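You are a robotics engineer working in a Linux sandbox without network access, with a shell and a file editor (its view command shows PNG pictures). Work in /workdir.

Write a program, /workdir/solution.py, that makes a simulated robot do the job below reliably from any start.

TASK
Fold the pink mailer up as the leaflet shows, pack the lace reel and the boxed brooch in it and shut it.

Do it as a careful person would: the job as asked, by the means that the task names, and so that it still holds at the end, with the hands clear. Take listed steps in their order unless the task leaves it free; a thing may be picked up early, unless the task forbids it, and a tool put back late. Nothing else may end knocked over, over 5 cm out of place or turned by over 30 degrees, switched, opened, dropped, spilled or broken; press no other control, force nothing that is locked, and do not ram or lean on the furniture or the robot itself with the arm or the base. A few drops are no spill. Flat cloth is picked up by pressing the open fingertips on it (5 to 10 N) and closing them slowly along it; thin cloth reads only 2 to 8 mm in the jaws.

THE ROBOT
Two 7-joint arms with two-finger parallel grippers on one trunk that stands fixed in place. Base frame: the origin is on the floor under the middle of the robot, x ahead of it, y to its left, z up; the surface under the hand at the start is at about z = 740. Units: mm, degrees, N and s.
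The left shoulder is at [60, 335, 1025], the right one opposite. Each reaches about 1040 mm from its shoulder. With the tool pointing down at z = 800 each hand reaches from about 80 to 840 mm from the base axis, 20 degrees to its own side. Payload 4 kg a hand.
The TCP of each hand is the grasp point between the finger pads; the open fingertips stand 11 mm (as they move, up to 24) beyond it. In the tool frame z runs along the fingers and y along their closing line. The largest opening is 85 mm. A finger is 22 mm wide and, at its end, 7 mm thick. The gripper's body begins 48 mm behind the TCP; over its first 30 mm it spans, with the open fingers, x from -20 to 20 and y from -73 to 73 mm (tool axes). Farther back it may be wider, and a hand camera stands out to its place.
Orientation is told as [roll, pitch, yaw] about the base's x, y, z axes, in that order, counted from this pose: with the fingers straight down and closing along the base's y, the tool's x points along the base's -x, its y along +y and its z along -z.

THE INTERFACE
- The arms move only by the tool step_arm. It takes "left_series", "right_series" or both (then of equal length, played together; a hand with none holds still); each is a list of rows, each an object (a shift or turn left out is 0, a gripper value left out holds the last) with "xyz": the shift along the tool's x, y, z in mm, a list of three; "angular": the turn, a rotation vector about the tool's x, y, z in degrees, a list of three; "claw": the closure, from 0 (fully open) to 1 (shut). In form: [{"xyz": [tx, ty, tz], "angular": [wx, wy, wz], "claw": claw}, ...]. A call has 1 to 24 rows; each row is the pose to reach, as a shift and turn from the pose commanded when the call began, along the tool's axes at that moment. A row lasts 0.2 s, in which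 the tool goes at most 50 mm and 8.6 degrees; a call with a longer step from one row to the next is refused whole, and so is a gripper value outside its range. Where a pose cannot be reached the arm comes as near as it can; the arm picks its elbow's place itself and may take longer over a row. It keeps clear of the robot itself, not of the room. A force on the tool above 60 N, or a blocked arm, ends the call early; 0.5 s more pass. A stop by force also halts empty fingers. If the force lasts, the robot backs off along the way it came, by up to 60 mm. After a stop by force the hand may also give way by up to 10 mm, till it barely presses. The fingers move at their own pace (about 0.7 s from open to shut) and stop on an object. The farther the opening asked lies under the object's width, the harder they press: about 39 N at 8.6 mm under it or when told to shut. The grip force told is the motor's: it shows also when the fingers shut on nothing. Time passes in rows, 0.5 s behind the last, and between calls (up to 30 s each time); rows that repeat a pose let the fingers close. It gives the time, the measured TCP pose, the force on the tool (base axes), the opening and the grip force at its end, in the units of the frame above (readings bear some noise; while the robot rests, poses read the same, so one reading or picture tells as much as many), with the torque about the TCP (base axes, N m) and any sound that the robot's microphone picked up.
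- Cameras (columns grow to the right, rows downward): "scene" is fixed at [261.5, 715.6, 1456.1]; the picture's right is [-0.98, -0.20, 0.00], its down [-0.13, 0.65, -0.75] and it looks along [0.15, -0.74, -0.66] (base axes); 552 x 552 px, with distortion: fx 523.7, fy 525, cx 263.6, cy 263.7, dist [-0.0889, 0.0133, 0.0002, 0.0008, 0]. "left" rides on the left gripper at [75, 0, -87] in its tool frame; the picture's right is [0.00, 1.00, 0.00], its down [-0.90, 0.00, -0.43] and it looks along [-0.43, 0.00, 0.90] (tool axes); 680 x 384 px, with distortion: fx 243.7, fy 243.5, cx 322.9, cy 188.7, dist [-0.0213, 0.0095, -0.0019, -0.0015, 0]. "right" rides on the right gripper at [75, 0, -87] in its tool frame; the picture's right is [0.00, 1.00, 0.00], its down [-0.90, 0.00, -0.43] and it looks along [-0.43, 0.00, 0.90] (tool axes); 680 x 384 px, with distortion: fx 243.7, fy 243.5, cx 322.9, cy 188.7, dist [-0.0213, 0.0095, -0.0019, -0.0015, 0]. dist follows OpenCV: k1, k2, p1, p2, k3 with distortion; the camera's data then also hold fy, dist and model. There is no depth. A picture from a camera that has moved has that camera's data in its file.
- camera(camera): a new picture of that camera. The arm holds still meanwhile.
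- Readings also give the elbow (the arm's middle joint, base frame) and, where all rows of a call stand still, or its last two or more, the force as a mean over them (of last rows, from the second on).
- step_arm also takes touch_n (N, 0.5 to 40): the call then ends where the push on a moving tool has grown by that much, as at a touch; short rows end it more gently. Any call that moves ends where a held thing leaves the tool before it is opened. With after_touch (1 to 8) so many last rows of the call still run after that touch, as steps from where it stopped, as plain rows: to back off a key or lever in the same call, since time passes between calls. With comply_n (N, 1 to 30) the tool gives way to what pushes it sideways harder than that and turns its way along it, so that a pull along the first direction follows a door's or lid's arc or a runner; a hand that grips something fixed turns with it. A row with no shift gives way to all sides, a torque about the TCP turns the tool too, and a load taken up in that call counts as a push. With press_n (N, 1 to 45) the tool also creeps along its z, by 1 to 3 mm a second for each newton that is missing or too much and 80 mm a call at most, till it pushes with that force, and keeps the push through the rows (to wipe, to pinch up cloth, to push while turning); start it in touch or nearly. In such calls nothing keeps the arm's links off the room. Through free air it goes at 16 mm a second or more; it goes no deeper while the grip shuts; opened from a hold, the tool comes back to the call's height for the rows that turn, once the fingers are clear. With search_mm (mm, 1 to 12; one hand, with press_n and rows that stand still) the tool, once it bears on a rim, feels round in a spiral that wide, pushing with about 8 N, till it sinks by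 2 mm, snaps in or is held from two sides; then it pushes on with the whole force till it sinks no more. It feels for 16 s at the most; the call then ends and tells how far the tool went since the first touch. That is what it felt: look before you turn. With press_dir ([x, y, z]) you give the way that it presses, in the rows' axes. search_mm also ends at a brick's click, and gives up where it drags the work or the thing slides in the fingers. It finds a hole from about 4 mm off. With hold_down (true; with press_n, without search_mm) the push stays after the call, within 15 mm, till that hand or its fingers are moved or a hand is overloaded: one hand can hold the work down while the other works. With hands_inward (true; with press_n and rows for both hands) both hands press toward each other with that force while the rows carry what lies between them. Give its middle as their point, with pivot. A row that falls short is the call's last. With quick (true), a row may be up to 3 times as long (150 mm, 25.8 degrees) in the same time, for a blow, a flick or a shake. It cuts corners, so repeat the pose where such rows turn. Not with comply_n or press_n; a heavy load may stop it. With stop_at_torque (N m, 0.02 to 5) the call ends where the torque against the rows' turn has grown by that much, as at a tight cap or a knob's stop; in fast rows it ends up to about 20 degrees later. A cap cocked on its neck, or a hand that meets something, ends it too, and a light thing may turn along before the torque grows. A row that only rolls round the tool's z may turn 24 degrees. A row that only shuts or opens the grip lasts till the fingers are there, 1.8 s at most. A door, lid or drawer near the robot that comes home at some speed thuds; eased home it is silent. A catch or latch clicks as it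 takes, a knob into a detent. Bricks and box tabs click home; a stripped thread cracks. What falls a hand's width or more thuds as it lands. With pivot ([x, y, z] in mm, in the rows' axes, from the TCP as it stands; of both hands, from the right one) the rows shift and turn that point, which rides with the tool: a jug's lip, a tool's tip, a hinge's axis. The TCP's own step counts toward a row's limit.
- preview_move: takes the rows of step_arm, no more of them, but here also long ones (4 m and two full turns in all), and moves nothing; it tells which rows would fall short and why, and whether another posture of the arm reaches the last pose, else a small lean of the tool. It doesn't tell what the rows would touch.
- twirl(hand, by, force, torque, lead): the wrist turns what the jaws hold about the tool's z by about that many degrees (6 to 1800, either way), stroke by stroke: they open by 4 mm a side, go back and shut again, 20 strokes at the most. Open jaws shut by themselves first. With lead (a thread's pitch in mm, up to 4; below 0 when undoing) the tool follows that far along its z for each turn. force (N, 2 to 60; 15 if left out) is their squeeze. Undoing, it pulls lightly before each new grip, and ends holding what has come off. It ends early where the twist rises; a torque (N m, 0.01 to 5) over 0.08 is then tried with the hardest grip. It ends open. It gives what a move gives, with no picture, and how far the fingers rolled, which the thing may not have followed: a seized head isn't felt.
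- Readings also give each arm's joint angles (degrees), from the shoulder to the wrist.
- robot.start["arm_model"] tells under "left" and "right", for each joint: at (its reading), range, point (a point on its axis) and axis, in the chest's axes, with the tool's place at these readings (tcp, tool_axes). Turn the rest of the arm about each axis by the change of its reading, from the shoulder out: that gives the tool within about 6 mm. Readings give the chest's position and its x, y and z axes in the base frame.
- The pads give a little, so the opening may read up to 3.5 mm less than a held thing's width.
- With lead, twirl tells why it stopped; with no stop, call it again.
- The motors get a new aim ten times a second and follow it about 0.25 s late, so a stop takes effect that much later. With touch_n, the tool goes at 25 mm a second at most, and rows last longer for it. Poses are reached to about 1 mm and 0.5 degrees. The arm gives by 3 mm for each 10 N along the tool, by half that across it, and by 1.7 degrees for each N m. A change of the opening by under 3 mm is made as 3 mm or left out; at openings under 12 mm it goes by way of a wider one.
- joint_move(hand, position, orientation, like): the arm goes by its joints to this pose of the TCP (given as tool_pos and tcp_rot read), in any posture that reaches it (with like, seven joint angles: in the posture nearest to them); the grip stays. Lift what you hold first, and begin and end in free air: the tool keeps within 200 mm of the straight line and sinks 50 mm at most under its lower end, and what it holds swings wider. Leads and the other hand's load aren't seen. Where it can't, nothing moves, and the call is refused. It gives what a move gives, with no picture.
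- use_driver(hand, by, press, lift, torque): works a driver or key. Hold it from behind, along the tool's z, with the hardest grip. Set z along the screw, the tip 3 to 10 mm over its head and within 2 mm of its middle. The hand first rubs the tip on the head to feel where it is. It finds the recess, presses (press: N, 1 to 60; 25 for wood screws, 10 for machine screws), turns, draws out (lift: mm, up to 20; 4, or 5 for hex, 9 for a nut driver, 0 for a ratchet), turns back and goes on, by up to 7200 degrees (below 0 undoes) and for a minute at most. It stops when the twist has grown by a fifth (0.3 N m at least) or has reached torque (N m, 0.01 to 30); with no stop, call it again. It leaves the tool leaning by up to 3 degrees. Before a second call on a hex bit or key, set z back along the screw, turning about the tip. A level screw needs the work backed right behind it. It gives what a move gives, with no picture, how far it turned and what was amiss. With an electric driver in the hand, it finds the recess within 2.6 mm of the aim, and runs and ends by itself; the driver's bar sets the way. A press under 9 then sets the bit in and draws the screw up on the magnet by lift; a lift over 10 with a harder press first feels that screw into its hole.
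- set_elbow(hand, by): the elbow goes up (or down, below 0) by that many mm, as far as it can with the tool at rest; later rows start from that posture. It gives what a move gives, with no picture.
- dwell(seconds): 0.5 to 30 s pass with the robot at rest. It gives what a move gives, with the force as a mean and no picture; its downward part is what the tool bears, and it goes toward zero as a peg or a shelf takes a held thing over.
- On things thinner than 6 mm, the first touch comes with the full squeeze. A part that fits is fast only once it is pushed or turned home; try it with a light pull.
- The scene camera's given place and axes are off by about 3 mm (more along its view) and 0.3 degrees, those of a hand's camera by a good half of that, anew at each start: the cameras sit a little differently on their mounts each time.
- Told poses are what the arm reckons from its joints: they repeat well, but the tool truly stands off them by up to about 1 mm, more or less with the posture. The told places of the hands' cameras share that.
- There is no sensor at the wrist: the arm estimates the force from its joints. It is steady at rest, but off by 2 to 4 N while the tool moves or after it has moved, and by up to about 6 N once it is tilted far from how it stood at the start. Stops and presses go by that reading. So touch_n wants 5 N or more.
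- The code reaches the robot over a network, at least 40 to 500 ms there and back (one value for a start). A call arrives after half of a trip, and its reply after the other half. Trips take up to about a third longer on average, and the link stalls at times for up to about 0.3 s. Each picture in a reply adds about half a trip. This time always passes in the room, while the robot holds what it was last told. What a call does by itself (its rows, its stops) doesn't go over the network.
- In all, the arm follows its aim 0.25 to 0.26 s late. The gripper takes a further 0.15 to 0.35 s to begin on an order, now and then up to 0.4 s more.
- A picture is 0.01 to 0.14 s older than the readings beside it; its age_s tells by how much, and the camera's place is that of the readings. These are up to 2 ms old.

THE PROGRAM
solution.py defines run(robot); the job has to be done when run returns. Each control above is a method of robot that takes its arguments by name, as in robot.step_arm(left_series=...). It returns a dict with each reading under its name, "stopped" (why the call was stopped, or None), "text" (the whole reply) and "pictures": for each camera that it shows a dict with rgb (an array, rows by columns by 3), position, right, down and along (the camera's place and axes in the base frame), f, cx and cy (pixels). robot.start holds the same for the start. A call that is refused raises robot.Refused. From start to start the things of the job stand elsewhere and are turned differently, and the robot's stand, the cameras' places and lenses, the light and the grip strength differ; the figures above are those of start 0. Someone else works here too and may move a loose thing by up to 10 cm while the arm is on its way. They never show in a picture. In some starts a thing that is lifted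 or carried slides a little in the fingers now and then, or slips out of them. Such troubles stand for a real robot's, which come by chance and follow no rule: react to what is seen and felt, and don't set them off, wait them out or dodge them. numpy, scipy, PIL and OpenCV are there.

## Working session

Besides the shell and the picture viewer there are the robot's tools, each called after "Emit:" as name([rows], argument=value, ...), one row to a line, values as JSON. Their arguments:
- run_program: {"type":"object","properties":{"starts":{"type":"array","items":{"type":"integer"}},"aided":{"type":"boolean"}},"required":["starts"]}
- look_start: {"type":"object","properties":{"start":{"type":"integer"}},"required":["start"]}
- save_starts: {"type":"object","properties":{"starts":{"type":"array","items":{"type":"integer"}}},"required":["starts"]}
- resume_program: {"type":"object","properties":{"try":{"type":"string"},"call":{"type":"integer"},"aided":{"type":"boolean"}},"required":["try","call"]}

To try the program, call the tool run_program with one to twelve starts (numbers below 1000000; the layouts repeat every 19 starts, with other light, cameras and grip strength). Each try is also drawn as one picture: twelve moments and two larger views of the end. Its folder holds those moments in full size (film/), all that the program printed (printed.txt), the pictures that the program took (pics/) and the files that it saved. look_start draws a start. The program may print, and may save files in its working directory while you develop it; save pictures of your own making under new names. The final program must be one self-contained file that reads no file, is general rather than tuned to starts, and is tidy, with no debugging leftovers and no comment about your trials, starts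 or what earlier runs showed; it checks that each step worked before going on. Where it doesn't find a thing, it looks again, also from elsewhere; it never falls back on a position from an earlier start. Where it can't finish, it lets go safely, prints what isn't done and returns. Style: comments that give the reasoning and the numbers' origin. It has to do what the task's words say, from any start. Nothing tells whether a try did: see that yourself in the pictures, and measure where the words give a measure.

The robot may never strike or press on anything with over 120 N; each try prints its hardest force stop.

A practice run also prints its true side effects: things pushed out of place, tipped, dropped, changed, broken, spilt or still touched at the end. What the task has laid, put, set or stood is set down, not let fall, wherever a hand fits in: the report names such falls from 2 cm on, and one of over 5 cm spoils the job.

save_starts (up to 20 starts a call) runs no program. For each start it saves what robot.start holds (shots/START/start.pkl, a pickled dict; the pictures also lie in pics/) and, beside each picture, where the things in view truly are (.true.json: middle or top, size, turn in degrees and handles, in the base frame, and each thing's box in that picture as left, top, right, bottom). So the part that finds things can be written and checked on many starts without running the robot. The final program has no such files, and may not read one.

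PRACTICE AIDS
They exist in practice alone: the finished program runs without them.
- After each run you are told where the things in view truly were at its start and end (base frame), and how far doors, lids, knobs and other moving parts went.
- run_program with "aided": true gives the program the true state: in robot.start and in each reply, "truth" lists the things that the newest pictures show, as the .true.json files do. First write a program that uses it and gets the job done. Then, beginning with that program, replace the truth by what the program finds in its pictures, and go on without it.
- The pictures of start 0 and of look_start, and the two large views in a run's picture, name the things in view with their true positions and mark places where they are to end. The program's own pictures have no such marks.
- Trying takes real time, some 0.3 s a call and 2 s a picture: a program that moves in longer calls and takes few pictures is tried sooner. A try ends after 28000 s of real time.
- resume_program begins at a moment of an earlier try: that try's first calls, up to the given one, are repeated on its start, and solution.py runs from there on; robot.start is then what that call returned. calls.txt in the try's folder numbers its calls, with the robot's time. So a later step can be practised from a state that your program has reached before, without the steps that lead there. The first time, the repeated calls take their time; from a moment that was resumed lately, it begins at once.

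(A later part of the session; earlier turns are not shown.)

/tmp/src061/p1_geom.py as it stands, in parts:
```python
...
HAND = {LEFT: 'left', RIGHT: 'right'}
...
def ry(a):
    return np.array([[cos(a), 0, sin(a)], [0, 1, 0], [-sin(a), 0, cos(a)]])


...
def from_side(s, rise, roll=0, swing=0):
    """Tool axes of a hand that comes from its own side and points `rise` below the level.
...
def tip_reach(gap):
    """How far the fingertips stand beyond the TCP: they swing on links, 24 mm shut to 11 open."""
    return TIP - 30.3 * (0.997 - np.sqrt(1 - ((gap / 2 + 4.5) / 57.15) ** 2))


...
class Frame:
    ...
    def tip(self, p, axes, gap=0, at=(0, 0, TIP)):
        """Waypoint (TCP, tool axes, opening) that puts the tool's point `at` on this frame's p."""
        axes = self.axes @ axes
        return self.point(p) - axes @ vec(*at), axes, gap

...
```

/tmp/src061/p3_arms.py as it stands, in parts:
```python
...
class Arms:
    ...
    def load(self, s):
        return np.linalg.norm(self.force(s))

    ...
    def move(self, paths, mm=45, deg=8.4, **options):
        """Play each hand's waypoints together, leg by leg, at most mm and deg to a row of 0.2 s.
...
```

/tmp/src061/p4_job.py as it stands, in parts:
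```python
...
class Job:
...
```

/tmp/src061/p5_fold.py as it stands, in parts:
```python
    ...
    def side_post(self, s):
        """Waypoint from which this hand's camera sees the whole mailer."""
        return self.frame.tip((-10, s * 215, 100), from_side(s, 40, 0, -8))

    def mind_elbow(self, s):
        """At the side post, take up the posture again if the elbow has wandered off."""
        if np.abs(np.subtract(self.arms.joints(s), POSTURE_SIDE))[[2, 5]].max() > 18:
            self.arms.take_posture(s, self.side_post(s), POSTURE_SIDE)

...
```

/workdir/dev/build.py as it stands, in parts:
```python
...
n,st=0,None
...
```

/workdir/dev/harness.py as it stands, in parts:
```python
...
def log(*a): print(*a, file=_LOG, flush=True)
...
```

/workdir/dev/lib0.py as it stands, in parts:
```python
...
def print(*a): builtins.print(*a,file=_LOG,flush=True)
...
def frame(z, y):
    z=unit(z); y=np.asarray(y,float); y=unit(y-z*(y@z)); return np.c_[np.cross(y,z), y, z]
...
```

```bash
cd /workdir; dev/L 062_start19 | sed -n 14,75p; ls runs/062_start35 runs/062_start35/film runs/062_start35/pics; tail -40 runs/062_start35/printed.txt
```

```text
19 t59 crease_back:820 l F-1,0,0 e1 g0 r F2,-1,0 e5 g0 [331 -10 -2 t40] bw=40  
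20 t61 crease_back:822 l F-1,-1,0 e0 g0 [318 -10 -2 t0] bw=37  
   sight [-0.2 -1.  -0. ] +- [0.2 0.2 0.1] n376 bw 37(37) l 1(0) fw -0(1)
23 t65 fold_front:838 l F-2,0,-1 e1 g0 r F2,-2,0 e1 g0 TEXT the left forearm leant on something, up to 14 N    
24 t66 fold_front:840 r F-2,-6,27 e5 g0 z23.1 G17 [318 -9 -2 t0]   
25 t68 fold_front:841 l F-6,2,0 e3 g0 [319 -9 -3 t0] fw=52  
26 t70 fold_front:842 l F-6,-1,2 e3 g0  fw=136 lfe=-2 rfe=-2  
27 t72 fold_front:844 l F-8,0,14 e7 g0 [320 -9 -3 t0] fw=160 lfe=-70 rfe=-70  
28 t75 fold_front:845 l F-7,0,13 e6 g0 r F0,-5,30 e8 g0  lfe=-77 rfe=-77  
29 t79 fold_front:846 l F-2,-3,0 e1 g50  fw=92 lfe=-41 rfe=-41  
   sight [-0.7 -0.4  0.6] +- [0.4 0.5 0.1] n178 fw 96(92) bw 36(37)
31 t82 hold_back_wa:876 l F-2,-4,0 e0 g50 r F2,-2,4 e4 g0 [318 -10 -3 t0]   
32 t84 hold_back_wa:879 r F1,-5,21 e1 g0 z23.3 G19    
33 t85 hold_back_wa:880 l F-2,-4,1 e1 g50    
34 t87 hold_back_wa:881 l F1,3,-2 e4 g51  bw=84 lbe=6  
35 t88 hold_back_wa:882 l F-2,-3,10 e4 g3 [318 -9 -3 t0] bw=89 lbe=1  
36 t90 hold_back_wa:883 l F-2,-3,10 e4 g3    
37 t92 hold_back_wa:888 r F2,-1,-2 e1 g0    
38 t95 move_in:898 l F-2,-2,3 e1 g3 r F2,0,-1 e1 g0 [428 -8 0 t0]   
39 t96 move_in:900 l F-5,0,20 e1 g3 z26.1 G26    
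   sight [-0.6  0.4 -0.1] +- [0.4 0.5 0.1] n156 fw 94(92) l -1(0)
41 t101 swing_flap:930 r F1,0,-1 e1 g0 [428 -8 -1 t0] rbe=163  
42 t102 swing_flap:933 l F-4,0,19 e6 g3 r F2,-1,-1 e1 g0    
43 t105 swing_flap:934 r F3,1,-2 e1 g0 [428 -9 -1 t0] rbe=90  
44 t109 swing_flap:930 r F4,-2,0 e1 g0 [432 -7 0 t0] fw=81 rbe=93 rfe=161  
45 t111 swing_flap:933 l F-1,0,20 e6 g3 r F4,-2,0 e1 g0    
46 t113 swing_flap:934 r F4,-2,-1 e2 g0 [433 -8 1 t0] lfe=-39 rbe=88 rfe=88  
47 t114 fold_ears:952 r F2,2,1 e1 g0    
   sight [-0.3 -1.4 -0.3] +- [0.3 0.4 0.1] n183 fw 81(80) rbe 83(88) rfe 84(88)
49 t119 fold_ears:960 r F4,-1,-1 e1 g0 [433 -9 1 t0]   
50 t121 raise_side:983 l F-2,-5,-1 e4 g3 r F3,-1,-1 e1 g0 [432 -7 1 t8] bw=85 fw=92 liw=2 low=3 lwt=2  
51 t123 raise_side:984 r F3,-2,-1 e2 g0    
52 t124 raise_side:985 l F-2,-5,2 e1 g3 [432 -9 0 t0] bw=90 low=1 riw=4 row=10 rwt=5  
53 t126 raise_side:986 l F-4,-3,20 e1 g3 z25.6 G25    
54 t130 raise_side:987 r F1,-4,4 e4 g0 [432 -8 0 t0] rbe=90 rfe=90 riw=28 row=90 rwt=68  
55 t132 raise_side:990 r F3,0,-1 e1 g0  riw=10 rwt=33  
   creases row 46(90) rwt 46(33) riw -4(10)
57 t134 roll_side:1011 r F3,0,-1 e1 g0 [433 -9 0 t0]   
58 t137 roll_side:1013 r F4,0,-1 e1 g50  row=45  
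59 t139 roll_side:1014 r F2,-2,0 e1 g50  riw=14 row=90 rwt=49  
60 t143 roll_side:1015 r F1,2,0 e2 g34  riw=49 rwt=99  
61 t145 roll_side:1016 r F0,0,7 e3 g9 [434 -10 1 t0] riw=110 rwt=70  
62 t147 roll_side:1018 r F0,0,-1 e0 g30 [434 -10 0 t0] riw=103 rwt=76  
63 t149 roll_side:1020 r F-1,0,0 e1 g0    
64 t151 roll_side:1021 r F-1,1,14 e5 g0 z90.9 G23  riw=85 rwt=94 HEARD click 
65 t152 roll_side:1024 r F0,0,0 e6 g0    
66 t156 change_hands:1035 r F2,-1,0 e1 g35    
67 t158 change_hands:1036 r F5,1,0 e2 g3 [433 -9 0 t0] fw=89  
68 t159 change_hands:1041 r F2,-1,19 e2 g3 z57.2 G25    
69 t161 change_hands:1042 l F-1,-4,4 e4 g30    
70 t162 change_hands:1043 l F-1,-3,0 e2 g0    
   sight [-1.8 -1.7 -0. ] +- [0.9 0.5 0.3] n128 lfe -34(-39)
72 t166 swing_flap:930 l F-2,-2,-1 e2 g0 [433 -9 1 t0] lbe=159  
73 t168 swing_flap:933 l F-2,-2,0 e2 g0 r F1,-1,16 e6 g3    
74 t170 swing_flap:934 l F-2,-4,0 e1 g0  lbe=87  
75 t174 swing_flap:930 l F-1,-2,-2 e2 g0  lbe=99 lfe=166  
76 t175 swing_flap:933 l F-1,-1,-2 e2 g0 r F2,-1,17 e5 g3    
77 t178 swing_flap:934 l F-1,-5,-1 e2 g0  lbe=87 lfe=90  
78 t179 fold_ears:952 l F-2,-4,-2 e2 g0    
   sight [-0.6  0.1 -0. ] +- [0.7 0.5 0.3] n139 fw 90(90) lbe 83(87) lfe 84(90)
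80 t182 fold_ears:960 l F1,-5,-1 e2 g0    
81 t184 raise_side:983 l F-2,-5,0 e2 g0 r F1,-1,0 e4 g3 [430 -13 1 t7]   
runs/062_start35:
calls.txt
film
film.png
joints.pkl
log.txt
pics
printed.txt
record.pkl
solution.py
states.pkl

runs/062_start35/film:
00_0s.png
01_30s.png
02_41s.png
03_61s.png
04_73s.png
05_91s.png
06_105s.png
07_135s.png
08_152s.png
09_181s.png
10_202s.png
11_236s.png

runs/062_start35/pics:
000_left.json
000_left.png
000_right.json
000_right.png
000_scene.json
000_scene.png
006_left.json
006_left.png
007_right.json
007_right.png
010_left.json
010_left.png
011_right.json
011_right.png
014_left.json
014_left.png
015_right.json
015_right.png
018_left.json
018_left.png
019_right.json
019_right.png
029_left.json
029_left.png
030_right.json
030_right.png
041_right.json
041_right.png
054_left.json
054_left.png
064_left.json
064_left.png
074_left.json
074_left.png
FAILED first_roll
```

View /workdir/runs/062_start35/film.png

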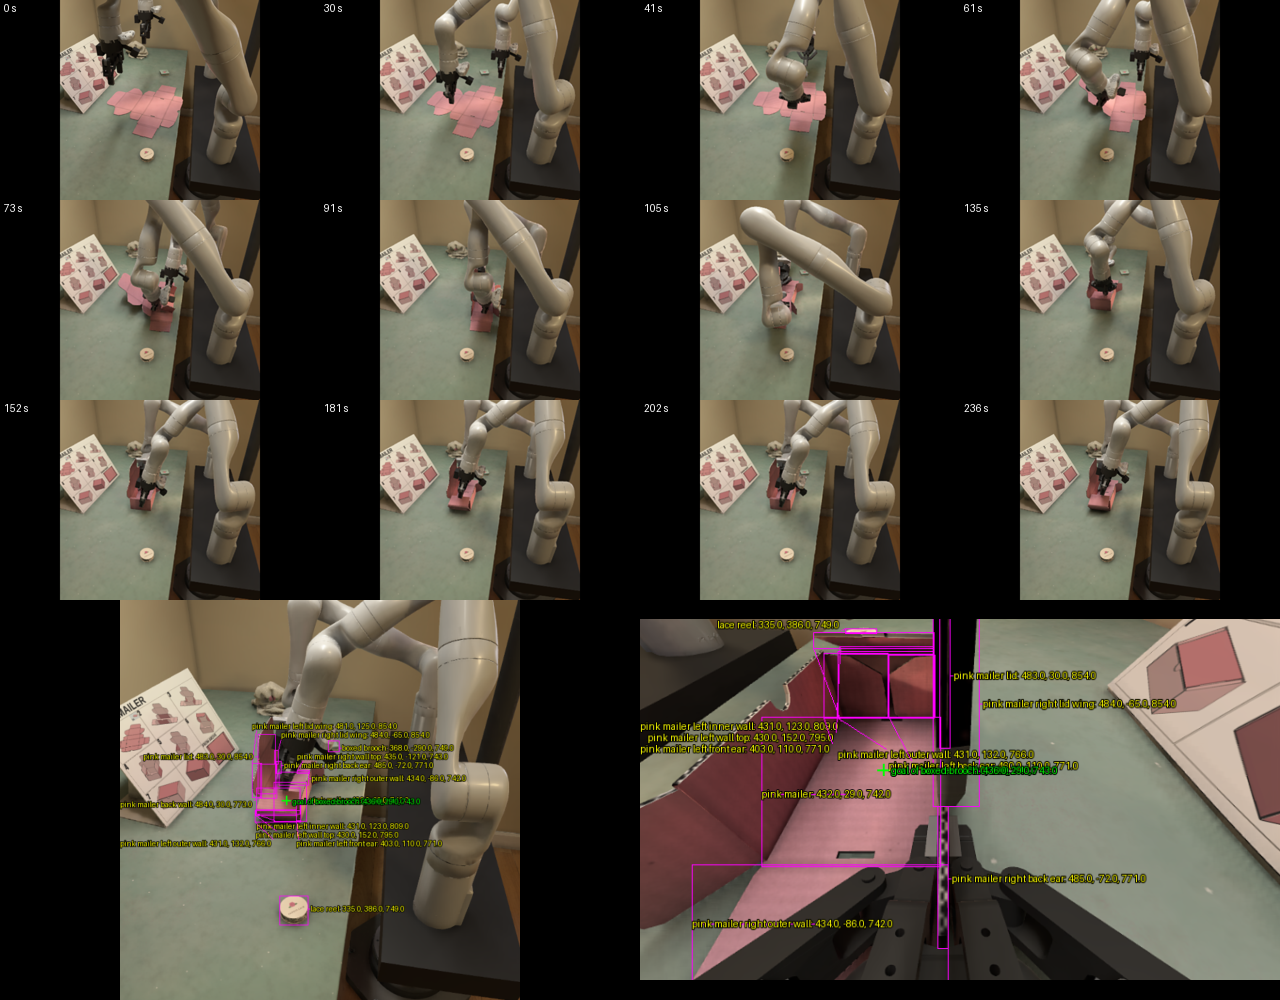

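```bash
cd /workdir; python - <<'E'
import pickle
R=pickle.load(open('runs/062_start35/record.pkl','rb'))
for r in R:
    if r[0]!='sight':
        T=r[2]; print(r[0],r[1],{''.join(w[0] for w in n.split()[2:]): t['now'] for n,t in T.items() if 'now' in t})
print(T['pink mailer']); print([ (k,v) for k,v in T.items()][:4])
E
cat dev/build.py
```

```text
4 left {'lbe': 0.0, 'liw': -0.0, 'lwt': -0.0, 'llw': 0.0, 'low': -0.0, 'rbe': 0.0, 'rlw': 0.0, 'riw': -0.0, 'rwt': -0.0, 'row': -0.0, 'bw': -0.0, 'l': -0.0, 'lfe': -0.0, 'fw': 0.0}
5 right {'lbe': 0.0, 'liw': -0.0, 'lwt': -0.0, 'llw': 0.0, 'low': -0.0, 'rbe': 0.0, 'rlw': 0.0, 'riw': -0.0, 'rwt': -0.0, 'row': -0.0, 'bw': -0.0, 'l': -0.0, 'lfe': -0.0, 'fw': 0.0}
7 left {'lbe': 0.0, 'liw': -0.0, 'lwt': -0.0, 'llw': 0.0, 'low': -0.0, 'rbe': 0.0, 'rlw': 0.0, 'riw': -0.0, 'rwt': -0.0, 'row': -0.0, 'bw': -0.0, 'l': -0.0, 'lfe': -0.0, 'fw': 0.0, 'rfe': -0.0}
8 right {'lbe': 0.0, 'liw': -0.0, 'lwt': -0.0, 'llw': 0.0, 'low': -0.0, 'rbe': 0.0, 'rlw': 0.0, 'riw': -0.0, 'rwt': -0.0, 'row': -0.0, 'bw': -0.0, 'l': -0.0, 'lfe': -0.0, 'fw': 0.0, 'rfe': -0.0}
10 left {'lbe': 0.0, 'liw': 0.0, 'lwt': 0.1, 'llw': 0.1, 'low': 0.0, 'rbe': 0.0, 'rlw': 0.0, 'riw': 0.0, 'rwt': 0.0, 'row': -0.0, 'bw': -0.0, 'l': -0.0, 'lfe': 0.0, 'fw': -0.0, 'rfe': 0.0}
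11 right {'lbe': 0.0, 'liw': 0.0, 'lwt': 0.1, 'llw': 0.1, 'low': 0.0, 'rbe': 0.0, 'rlw': 0.0, 'riw': 0.0, 'rwt': 0.0, 'row': -0.0, 'bw': -0.0, 'l': -0.0, 'lfe': 0.0, 'fw': -0.0, 'rfe': 0.0}
13 left {'lbe': 0.0, 'liw': 0.0, 'lwt': 0.1, 'llw': 0.1, 'low': 0.0, 'rbe': 0.0, 'rlw': 0.0, 'riw': 0.0, 'rwt': 0.0, 'row': -0.0, 'bw': -0.0, 'l': -0.0, 'lfe': 0.0, 'fw': -0.0, 'rfe': 0.0}
14 right {'lbe': 0.0, 'liw': 0.0, 'lwt': 0.1, 'llw': 0.1, 'low': 0.0, 'rbe': 0.0, 'rlw': 0.0, 'riw': 0.0, 'rwt': 0.0, 'row': -0.0, 'bw': -0.0, 'l': -0.0, 'lfe': 0.0, 'fw': -0.0, 'rfe': 0.0}
21 left {'lbe': 0.2, 'liw': 0.0, 'lwt': 0.1, 'llw': 0.4, 'low': 0.1, 'rbe': 0.2, 'rlw': 0.1, 'riw': 0.0, 'rwt': 0.0, 'row': 0.1, 'bw': 37.7, 'l': 0.3, 'lfe': 0.0, 'fw': 1.0, 'rfe': 0.0, 'tf': -0.0}
22 right {'lbe': 0.2, 'liw': 0.0, 'lwt': 0.1, 'llw': 0.4, 'low': 0.1, 'rbe': 0.2, 'rlw': 0.1, 'riw': 0.0, 'rwt': 0.0, 'row': 0.1, 'bw': 37.7, 'l': 0.3, 'lfe': 0.0, 'fw': 1.0, 'rfe': 0.0, 'tf': -0.0}
30 right {'lbe': 0.2, 'liw': 0.0, 'lwt': 0.0, 'llw': 0.4, 'low': 0.1, 'rbe': 0.2, 'rlw': 0.1, 'riw': 0.0, 'rwt': -0.0, 'row': 0.1, 'bw': 37.5, 'l': 0.3, 'lfe': -41.5, 'fw': 92.2, 'rfe': -41.5, 'tf': -0.0}
40 left {'lbe': 0.2, 'liw': 0.0, 'lwt': 0.0, 'llw': 0.4, 'low': 0.1, 'rbe': 0.3, 'rlw': 0.1, 'riw': -0.0, 'rwt': -0.0, 'row': 0.1, 'bw': 89.3, 'l': 0.5, 'lfe': -41.5, 'fw': 92.0, 'rfe': -41.5, 'tf': -0.0}
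48 left {'lbe': 92.7, 'liw': 0.0, 'lwt': 0.8, 'llw': 0.3, 'low': -0.0, 'rbe': 0.9, 'rlw': 0.1, 'riw': -0.0, 'rwt': -0.0, 'row': 0.3, 'bw': 90.0, 'l': 0.5, 'lfe': 87.7, 'fw': 80.7, 'rfe': -41.4, 'tf': -0.0}
56 left {'lbe': 92.7, 'liw': 8.6, 'lwt': 33.3, 'llw': 0.3, 'low': 90.3, 'rbe': 1.3, 'rlw': 0.1, 'riw': 1.3, 'rwt': 1.2, 'row': 0.9, 'bw': 90.0, 'l': 0.5, 'lfe': 89.8, 'fw': 92.3, 'rfe': -41.4, 'tf': -0.0}
{'name': 'pink mailer', 'centre': [431.0, 29.0, 742.0], 'size': [166.0, 103.0, 3.0], 'yaw': -89.0, 'tilt': 0, 'foot_top_z': [740.0, 743.0]}
[('pink mailer', {'name': 'pink mailer', 'centre': [431.0, 29.0, 742.0], 'size': [166.0, 103.0, 3.0], 'yaw': -89.0, 'tilt': 0, 'foot_top_z': [740.0, 743.0]}), ('lace reel', {'name': 'lace reel', 'centre': [335.0, 386.0, 749.0], 'size': [54.0, 54.0, 18.0], 'yaw': -137.0, 'tilt': 0, 'foot_top_z': [740.0, 758.0]}), ('pink mailer inside', {'name': 'pink mailer inside', 'top': [435.0, 29.0, 743.0], 'size': [122.0, 76.0], 'yaw': -89.0}), ('boxed brooch', {'name': 'boxed brooch', 'centre': [368.0, -290.0, 749.0], 'size': [54.0, 54.0, 18.0], 'yaw': 22.0, 'tilt': 0, 'foot_top_z': [740.0, 758.0]})]
"""build.py steps(comma list | a..b) [run_dir state_name] [+extra.py]   or   build.py final"""
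import sys,glob,pickle,base64,re
args=[a for a in sys.argv[1:] if not a.startswith('+')]; extra=''.join(open(a[1:]).read() for a in sys.argv[1:] if a.startswith('+'))
src=''.join(open(f).read() for f in sorted(glob.glob('/workdir/src/p*.py')))
if args[0]=='final':
    open('/workdir/solution.py','w').write(src.rstrip()+'\n'); sys.exit()
steps=args[0].split(',')
if '..' in args[0]:
    order=re.findall(r'\(Job\.(\w+),',src); a,b=args[0].split('..'); steps=order[order.index(a) if a else 0:order.index(b)+1 if b else None]
n,st=0,None
if len(args)>1:
    d=glob.glob('/workdir/runs/%s*'%args[1])[0]; S=pickle.load(open(d+'/states.pkl','rb')); n,st=S[args[2] if len(args)>2 else steps[0] if steps[0] in S else 'end']
    st=base64.b64encode(st).decode(); print('resume',d.split('/')[-1],'call',n)
open('/workdir/solution.py','w').write(src+open('/workdir/dev/harness.py').read()+extra+'\nRUN_STEPS=%r\nFIRST_CALL=%d\nSTATE=%r\n'%(steps,n,st))
print(steps)
```

```bash
cd /workdir; cat > /tmp/x1.py <<'E'
def probe(self):
    arms, s = self.arms, -self.lifter
    def outer_finger(y, z, rise, gap):
        axes = ry(-15) @ from_side(s, rise, 90)
        return self.frame.tip((-5, s * y, z), axes, gap, at=(0, s * gap / 2, tip_reach(gap)))
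    def snap(tag):
        o = arms.robot.camera(camera=HAND[-s]); log('  snap', tag, ' '.join('%s=%.1f' % (''.join(w[0] for w in t['name'].split()[2:]), t['now']) for t in o['truth'] if 'now' in t))
        cv2.imwrite('probe_%s.png' % tag, o['pictures'][HAND[-s]]['rgb'][..., ::-1])
    snap('a')
    arms.move({s: [self.side_post(s)]}); self.mind_elbow(s)
    arms.move({s: [outer_finger(205, 50, 38, 50)]})
    arms.move({s: [outer_finger(y, z, 38, 50) for y, z in ((195, 38), (165, 42), (135, 46), (110, 47), (86, 46))]}, mm=30)
    snap('b')
    for k, stop in enumerate(((45, 49, 50), (44, 60, 50), (41, 68, 47), (38, 75, 45), (35, 82, 42), (32, 90, 40), (27, 90, 34))):
        arms.move({s: [outer_finger(85.5, *stop)]}, mm=20); snap('c%d' % k)
    return True
Job.probe = probe
E
python dev/build.py probe 062_start35 first_roll +/tmp/x1.py
```

```text
resume 062_start35 call 56
['probe']
```

Emit:
resume_program(try="062_start35", call=56, aided=true)

```text
start 35: the program ran to its end; ended at 164 s after 21 calls; force stops 0; side effects: mailer back is still touched; mailer right back ear is still touched; mailer left side is still touched; mailer left inner is still touched; picture: runs/063_start35/film.png
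truly, at the start (base frame, mm): pink mailer middle [348.0, 75.0, 741.0], turned -99.0 degrees; lace reel middle [335.0, 386.0, 749.0], turned -137.0 degrees; pink mailer inside top [352.0, 74.0, 743.0], turned -99.0 degrees; boxed brooch middle [368.0, -290.0, 749.0], turned 22.0 degrees; pink mailer left back ear middle [444.0, 164.0, 741.0], turned to 0.0 degrees (shut 90.0, open 0.0); pink mailer left inner wall middle [375.0, 257.0, 741.0], turned to -0.0 degrees (shut 90.0, open 0.0); pink mailer left wall top middle [370.0, 223.0, 741.0], turned to -0.0 degrees (shut 90.0, open 0.0); pink mailer left lid wing middle [525.0, 144.0, 741.0], turned to 0.0 degrees (shut 90.0, open 0.0); pink mailer left outer wall middle [365.0, 189.0, 741.0], turned to -0.0 degrees (shut 90.0, open 0.0); pink mailer right back ear middle [413.0, -39.0, 741.0], turned to 0.0 degrees (shut 90.0, open 0.0); pink mailer right lid wing middle [496.0, -44.0, 741.0], turned to 0.0 degrees (shut 90.0, open 0.0); pink mailer right inner wall middle [321.0, -107.0, 741.0], turned to -0.0 degrees (shut 90.0, open 0.0); pink mailer right wall top middle [326.0, -73.0, 741.0], turned to -0.0 degrees (shut 90.0, open 0.0); pink mailer right outer wall middle [331.0, -39.0, 741.0], turned to -0.0 degrees (shut 90.0, open 0.0); pink mailer back wall middle [430.0, 63.0, 741.0], turned to -0.0 degrees (shut 90.0, open 0.0); pink mailer lid middle [511.0, 50.0, 741.0], turned to -0.0 degrees (shut 90.0, open 0.0)
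truly, at the end (base frame, mm): pink mailer middle [432.0, 28.0, 742.0], turned -89.0 degrees; lace reel middle [335.0, 386.0, 749.0], turned -137.0 degrees; pink mailer inside top [436.0, 28.0, 743.0], turned -89.0 degrees; boxed brooch middle [368.0, -290.0, 749.0], turned 22.0 degrees; pink mailer right back ear middle [485.0, -73.0, 771.0], turned to 1.6 degrees (shut 90.0, open 0.0); pink mailer left inner wall middle [430.0, 89.0, 777.0], turned to 51.1 degrees (shut 90.0, open 0.0); pink mailer left wall top middle [430.0, 108.0, 804.0], turned to 98.9 degrees (shut 90.0, open 0.0); pink mailer left outer wall middle [430.0, 111.0, 773.0], turned to 90.4 degrees (shut 90.0, open 0.0); pink mailer left back ear middle [459.0, 108.0, 771.0], turned to 92.4 degrees (shut 90.0, open 0.0); pink mailer right outer wall middle [434.0, -87.0, 742.0], turned to 0.9 degrees (shut 90.0, open 0.0); pink mailer front wall middle [381.0, 27.0, 773.0], turned to 91.2 degrees (shut 90.0, open 0.0); pink mailer right wall top middle [435.0, -121.0, 743.0], turned to 1.2 degrees (shut 90.0, open 0.0); pink mailer right lid wing middle [485.0, -65.0, 854.0], turned to 0.1 degrees (shut 90.0, open 0.0); pink mailer back wall middle [483.0, 30.0, 773.0], turned to 90.2 degrees (shut 90.0, open 0.0); pink mailer left lid wing middle [480.0, 125.0, 854.0], turned to 0.3 degrees (shut 90.0, open 0.0); pink mailer right inner wall middle [436.0, -155.0, 744.0], turned to 1.2 degrees (shut 90.0, open 0.0)
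truly, parts that move: pink mailer left back ear turns from 90 (shut) to 0 (open) degrees: 0 at the start, 0 to 165.2 on the way, 92.4 at the end; pink mailer left inner wall turns from 90 (shut) to 0 (open) degrees: -0 at the start, -0 to 51.1 on the way, 51.1 at the end; pink mailer left wall top turns from 90 (shut) to 0 (open) degrees: -0 at the start, -0 to 98.9 on the way, 98.9 at the end; pink mailer left lid wing turns from 90 (shut) to 0 (open) degrees: 0 at the start, 0 to 0.4 on the way, 0.3 at the end; pink mailer left outer wall turns from 90 (shut) to 0 (open) degrees: -0 at the start, -0 to 90.4 on the way, 90.4 at the end; pink mailer right back ear turns from 90 (shut) to 0 (open) degrees: 0 at the start, 0 to 5.2 on the way, 1.6 at the end; pink mailer right lid wing turns from 90 (shut) to 0 (open) degrees: 0 at the start, 0 to 0.1 on the way, 0.1 at the end; pink mailer right inner wall turns from 90 (shut) to 0 (open) degrees: -0 at the start, -0 to 1.5 on the way, 1.2 at the end
```

```bash
cd /workdir; dev/L 063; python - <<'E'
import cv2,numpy as np
ims=[cv2.imread('runs/063_start35/probe_%s.png'%t)[0:200,120:400] for t in 'a b c0 c1 c2 c3 c4 c5 c6'.split()]
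ims=[cv2.resize(i,None,fx=1.6,fy=1.6,interpolation=cv2.INTER_CUBIC) for i in ims]
cv2.imwrite('v/a.png',np.vstack([np.hstack(ims[i:i+3]) for i in (0,3,6)]))
E
```

```text
/workdir/runs/063_start35
  snap a rbe=1.3 row=0.9 rwt=1.2 rlw=0.1 bw=90.0 liw=8.6 riw=1.3 rfe=-41.4 lwt=33.3 l=0.5 fw=92.3 llw=0.3
58 t140 probe:1478 l F1,1,0 e2 g0 [431 29 1 t0] bw=90 fw=92 liw=9 lwt=33 rfe=-41  
59 t144 probe:1479 l F0,0,1 e1 g50  low=45  
60 t146 probe:1480 l F0,6,2 e1 g50  lbe=93 lfe=91 liw=14 low=90 lwt=53  
  snap b rbe=1.4 lwt=52.8 liw=13.5 low=90.4 lfe=91.2 lbe=92.7 row=0.9 llw=0.3 rwt=1.2 rlw=0.1 bw=90.1 fw=92.3
62 t148 probe:1483 l F1,6,-1 e0 g51  liw=17 lwt=64 rbe=2  
  snap c0 rbe=1.5 lwt=64.4 liw=17.0 low=90.4 lfe=91.4 lbe=92.7 row=0.9 llw=0.3 rwt=1.2 rlw=0.1 bw=90.1 fw=92.3
64 t150 probe:1483 l F-3,5,2 e1 g51  liw=26 lwt=68  
  snap c1 rbe=1.5 lwt=67.6 liw=25.8 low=90.3 lfe=89.8 lbe=92.7 row=0.9 llw=0.3 rwt=1.2 rlw=0.1 bw=90.1 fw=92.1
66 t152 probe:1483 l F-1,4,6 e2 g47 [431 28 1 t0] lfe=90 liw=40  
  snap c2 rbe=1.5 lwt=69.0 liw=40.4 low=90.1 lfe=89.6 lbe=92.7 row=0.9 llw=0.3 rwt=1.2 rlw=0.1 fw=91.4 bw=90.1
68 t155 probe:1483 l F-1,4,0 e1 g46  liw=44 lwt=75  STOP stopped in row 1 (left hand): the held thing left the tool; the commanded pose i
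69 t156 probe:1483 l F-4,3,3 e1 g46 [431 29 1 t0]   
  snap c3 rbe=1.5 lwt=76.6 liw=43.7 low=90.4 lfe=90.0 lbe=92.7 row=0.9 rwt=1.2 fw=91.2 llw=0.3 rlw=0.1 bw=90.1
71 t158 probe:1483 l F-2,0,1 e1 g51 [432 29 1 t0] liw=38 low=88 lwt=86  STOP stopped in row 1 (left hand): the held thing left the tool; the commanded pose i
72 t159 probe:1483 l F1,4,1 e1 g43 [432 28 1 t0] liw=41 low=90 lwt=88  
  snap c4 rbe=1.5 lwt=88.2 liw=41.1 low=90.4 lfe=90.0 lbe=92.7 row=0.9 fw=91.2 rwt=1.2 llw=0.3 rlw=0.1 bw=90.2
74 t161 probe:1483 l F-1,3,4 e2 g40  lwt=98  
  snap c5 rbe=1.6 liw=39.9 lwt=98.3 low=90.4 lfe=90.0 lbe=92.7 row=0.9 fw=91.2 rwt=1.2 rlw=0.1 bw=90.2 llw=0.3
76 t164 probe:1483 l F0,5,3 e2 g32  liw=51  
  snap c6 rbe=1.6 liw=51.1 lwt=98.9 low=90.4 lfe=90.0 lbe=92.5 row=0.9 fw=91.2 rwt=1.2 rlw=0.1 bw=90.2 llw=0.3
ALL DONE bw=90 fw=91 l=0 lbe=92 lfe=90 liw=51 llw=0 low=90 lwt=99 rbe=2 rfe=-41 riw=1 rlw=0 row=1 rwt=1
```

View /workdir/v/a.png

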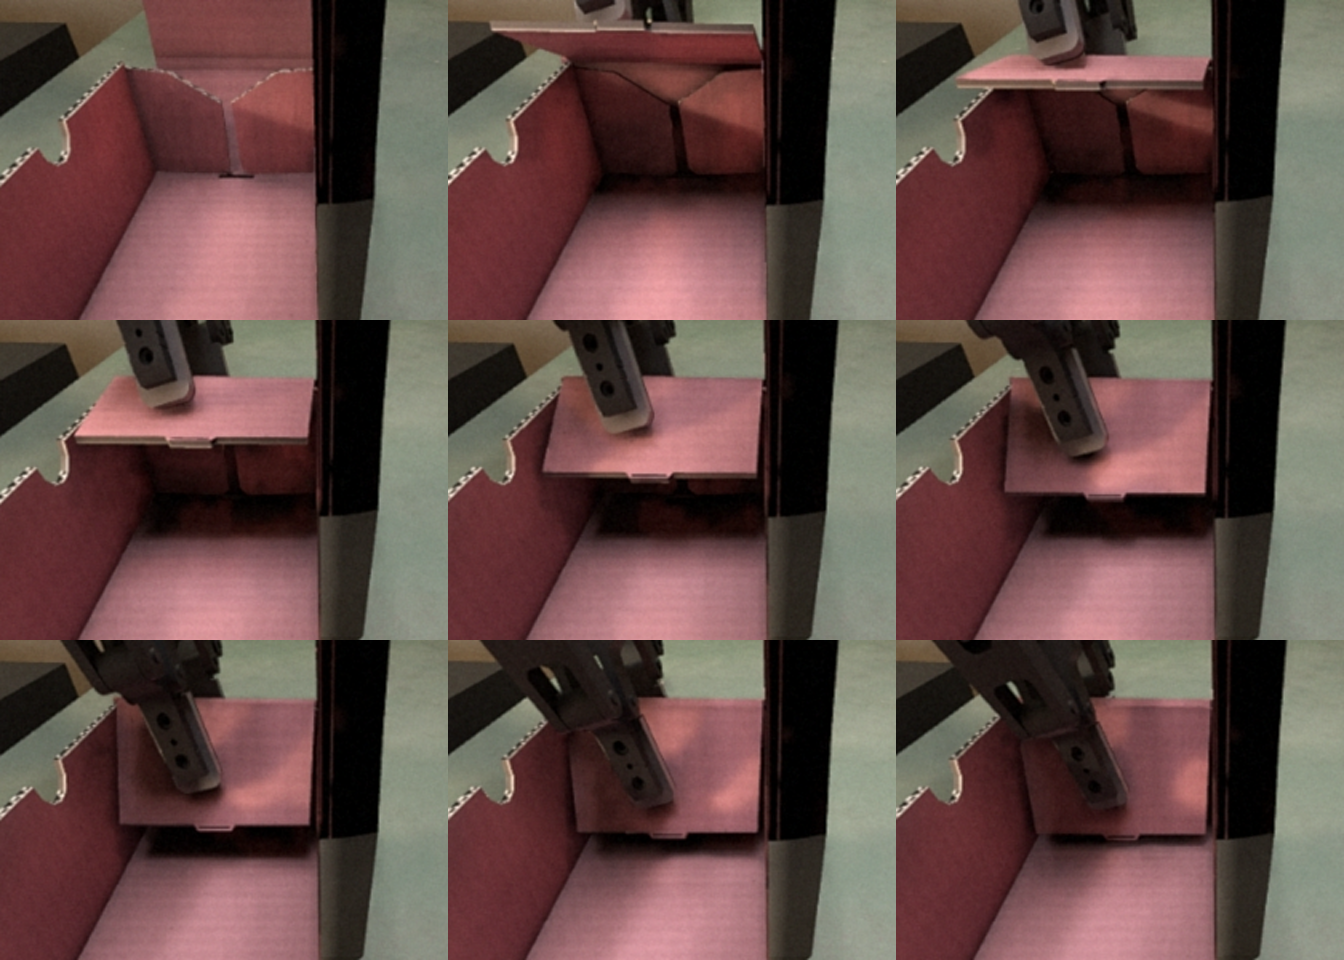

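```bash
cd /workdir; python - <<'E'
import pickle,glob,re
for d in sorted(glob.glob('runs/06[0-2]*')+glob.glob('runs/059*')):
    try: R=pickle.load(open(d+'/record.pkl','rb'))
    except Exception: continue
    L=open(d+'/log.txt').read()
    pk=re.findall(r'fw=(1[56]\d)',L)
    out=[]
    for r in R:
        if r[0]!='sight' and 25<r[0]<62:
            t=r[2].get('pink mailer front wall'); out.append(t and t['now'])
    print(d,pk,out)
E
grep -n "fold_front\|crease_back" runs/062_start{28,33}/log.txt | cut -c1-170; dev/L 062_start28 | sed -n '/let_go/,/hold_lid/p'
```

```text
runs/059_start11 ['158', '161'] [91.6, 90.9, 90.9, 90.8]
runs/059_start4 ['154', '160'] [91.9, 91.3, 85.8, 85.8]
runs/061_start3 ['154', '160'] [90.8, 90.3, 79.3, 90.8]
runs/061_start4 ['157', '161'] [92.1, 91.3, 80.3, 92.4]
runs/062_start19 ['160'] [91.7, 91.5, 79.8, 91.7]
runs/062_start28 ['160'] [91.3, 91.0, 79.5, 90.9]
runs/062_start33 ['156', '160'] [90.9, 90.3, 79.3, 91.0]
runs/062_start35 ['160'] [92.2, 92.0, 80.7, 92.3]
runs/062_start28/log.txt:11:15 t45 crease_back:814 l F0,0,1 e2 g0 r F1,0,0 e1 g0    
runs/062_start28/log.txt:12:16 t46 crease_back:816 r F-2,-2,22 e3 g0 z27.1 G21    
runs/062_start28/log.txt:13:17 t48 crease_back:817 l F-3,-1,-1 e1 g0 J[106  35  37 116 173 -29 -66] [328 -90 -3 t30] bw=29 fw=7  
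runs/062_start28/log.txt:14:18 t51 crease_back:818 l F0,-2,0 e2 g0 [335 -91 -3 t42] bw=42 fw=1  
runs/062_start28/log.txt:15:19 t54 crease_back:820 l F-2,-1,-2 e1 g0 r F0,1,0 e2 g0 [333 -93 -3 t40] bw=40  
runs/062_start28/log.txt:16:20 t56 crease_back:822 l F1,-2,-3 e1 g0 [319 -93 -3 t0] bw=38  
runs/062_start28/log.txt:18:== crease_back done; call 22; frame [318.7 -92.6  -2.9] err [-0.3  0.4  0.1]
runs/062_start28/log.txt:19:23 t60 fold_front:838 l F2,0,1 e2 g0 J[ 96  43  21 118 173 -18 -71] r F1,0,1 e1 g0    
runs/062_start28/log.txt:20:24 t61 fold_front:840 r F-2,-5,26 e5 g0 z23.4 G22    
runs/062_start28/log.txt:21:25 t63 fold_front:841 l F-7,0,-1 e3 g0 [320 -92 -3 t0] fw=52  
runs/062_start28/log.txt:22:26 t64 fold_front:842 l F-3,-3,2 e3 g0  fw=136 lfe=-3 rfe=-3  
runs/062_start28/log.txt:23:27 t66 fold_front:844 l F-7,0,13 e7 g0  fw=160 lfe=-69 rfe=-69  
runs/062_start28/log.txt:24:28 t70 fold_front:845 l F-7,0,14 e6 g0 r F0,-5,30 e8 g0  lfe=-77 rfe=-77  
runs/062_start28/log.txt:25:29 t73 fold_front:846 l F0,-1,3 e1 g50  fw=91 lfe=-41 rfe=-41  
runs/062_start28/log.txt:27:== fold_front done; call 30; frame [319.1 -91.8  -3.3] err [-0.9  0.2 -0.3]
runs/062_start33/log.txt:11:15 t48 crease_back:814 l F-3,1,0 e1 g0 r F0,1,2 e2 g0    
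runs/062_start33/log.txt:12:16 t50 crease_back:816 l F-9,5,19 e3 g0 z27.1 G19    
runs/062_start33/log.txt:13:17 t52 crease_back:817 r F-2,0,2 e2 g0 [469 6 -2 t29] bw=29 fw=7  
runs/062_start33/log.txt:14:18 t55 crease_back:818 r F0,0,2 e1 g0 [475 6 -2 t42] bw=42 fw=1  
runs/062_start33/log.txt:15:19 t59 crease_back:820 l F-3,0,-2 e7 g0 r F0,0,2 e2 g0 [473 10 -2 t40] bw=40  
runs/062_start33/log.txt:16:20 t61 crease_back:822 r F2,2,1 e1 g0 [460 11 -2 t0] bw=38  
runs/062_start33/log.txt:18:== crease_back done; call 22; frame [458.6  11.7  -2.3] err [-1.4  0.7 -0.3]
runs/062_start33/log.txt:19:23 t64 fold_front:838 l F-2,2,-1 e1 g0 r F0,1,2 e1 g0    
runs/062_start33/log.txt:20:24 t65 fold_front:840 l F-8,8,24 e5 g0 z23.6 G24 [460 10 -2 t0]   
runs/062_start33/log.txt:21:25 t67 fold_front:841 r F-5,-1,3 e4 g0 [462 9 -2 t0] fw=49  
runs/062_start33/log.txt:22:26 t69 fold_front:842 r F-5,1,3 e4 g0  fw=136 lfe=-2 rfe=-2  
runs/062_start33/log.txt:23:27 t70 fold_front:844 r F-9,-2,18 e11 g0  fw=156 lfe=-55 rfe=-55  
runs/062_start33/log.txt:24:28 t74 fold_front:845 l F-5,7,29 e7 g0 r F-6,-2,13 e6 g0  fw=160 lfe=-76 rfe=-76  
runs/062_start33/log.txt:25:29 t77 fold_front:846 r F1,0,0 e1 g50  fw=91 lfe=-40 rfe=-40  
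runs/062_start33/log.txt:27:== fold_front done; call 30; frame [461.5  10.   -1.8] err [-0.5  1.   0.2]
98 t199 let_go_of_bo:1049 r F1,1,0 e3 g35    
99 t203 let_go_of_bo:1050 l F1,-3,0 e1 g0 r F2,0,1 e1 g0    
   sight [-0.1  0.2  0.3] +- [0.3 0.3 0.2] n208 l 1(0) low 88(90) row 89(90)
102 t206 pick_up:1119 l F0,-2,-1 e1 g85    
   fit round 0.88 [330. 230.   0.] [332.0, 230.0, 749.0]
104 t207 pick_up:1119 l F0,-2,1 e2 g85    
   fit round 0.85 [327. 235.   0.] [312.0, 258.0, 749.0]
106 t208 pick_up:1125 l F1,-2,-1 e1 g85    
107 t210 pick_up:1126 l F2,-1,5 e1 g86    
108 t212 pick_up:1127 l F0,-2,0 e1 g45    
109 t213 pick_up:1130 l F0,-2,0 e1 g85    
110 t215 pick_up:1131 l F1,-3,0 e1 g85    
!! pack_reel did not work
111 t215 pick_up:1119 l F1,-2,0 e1 g85    
   fit round 0.86 [323. 255.   0.] [325.0, 255.0, 749.0]
113 t216 pick_up:1121 l F1,-2,0 e1 g85    
!! pack_reel did not work
114 t217 pick_up:1119 l F0,-4,-1 e2 g85    
   fit round 0.87 [323. 255.   0.] [325.0, 255.0, 749.0]
116 t218 pick_up:1119 l F2,-1,1 e1 g85    
   fit round 0.81 [323. 255.   0.] [325.0, 255.0, 749.0]
118 t219 pick_up:1125 l F1,-2,1 e1 g85    
119 t221 pick_up:1126 l F0,1,2 e2 g85    
120 t223 pick_up:1127 l F0,1,2 e2 g53    
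121 t228 pack:1150 l F0,-2,-1 e1 g54    
122 t229 pack:1153 l F0,-2,1 e1 g54    
123 t230 pack:1159 l F0,-2,0 e1 g62    
124 t232 pack:1160 l F0,-2,1 e1 g85    
   fit round 0.89 [452.9 -68.8   0. ] [454.0, -69.0, 752.0]
126 t235 pack:1163 l F0,-3,-1 e1 g0    
    lace reel true [20. 24. 12.] -44.0 180 seen [19.1 23.9  0. ] 0.0
    boxed brooch true [ -59. -363.    9.] -81.0 0 seen [ -62.7 -362.9    0. ] 9.0
127 t239 pick_up:1119 r F1,0,0 e2 g85    
   fit square 0.79 [ 374. -456.    9.] [375.0, -456.0, 749.0]
129 t240 pick_up:1119 r F0,0,0 e2 g85    
   fit square 0.60 [ 374. -456.    9.] [375.0, -456.0, 749.0]
131 t241 pick_up:1125 r F1,0,-1 e2 g85    
132 t243 pick_up:1126 r F1,0,1 e1 g85    
133 t245 pick_up:1127 r F1,0,1 e1 g54    
134 t248 pack:1150 r F1,-1,-1 e0 g54    
135 t249 pack:1153 r F-1,0,0 e1 g54    
136 t250 pack:1159 r F-1,0,0 e0 g63    
137 t253 pack:1160 r F0,-1,0 e1 g85    
   fit square 0.91 [ 426.9 -126.8   -1. ] [426.0, -127.0, 752.0]
139 t256 pack:1163 r F2,1,0 e1 g0    
    lace reel true [20. 25. 12.] -44.0 180 seen [19.1 23.9  0. ] 0.0
    boxed brooch true [ -8. -34.  12.] -90.0 0 seen [ -7.2 -34.    0. ] -1.0
140 t257 hold_lid:1180 l F1,0,0 e1 g0 r F2,0,0 e1 g0    
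```

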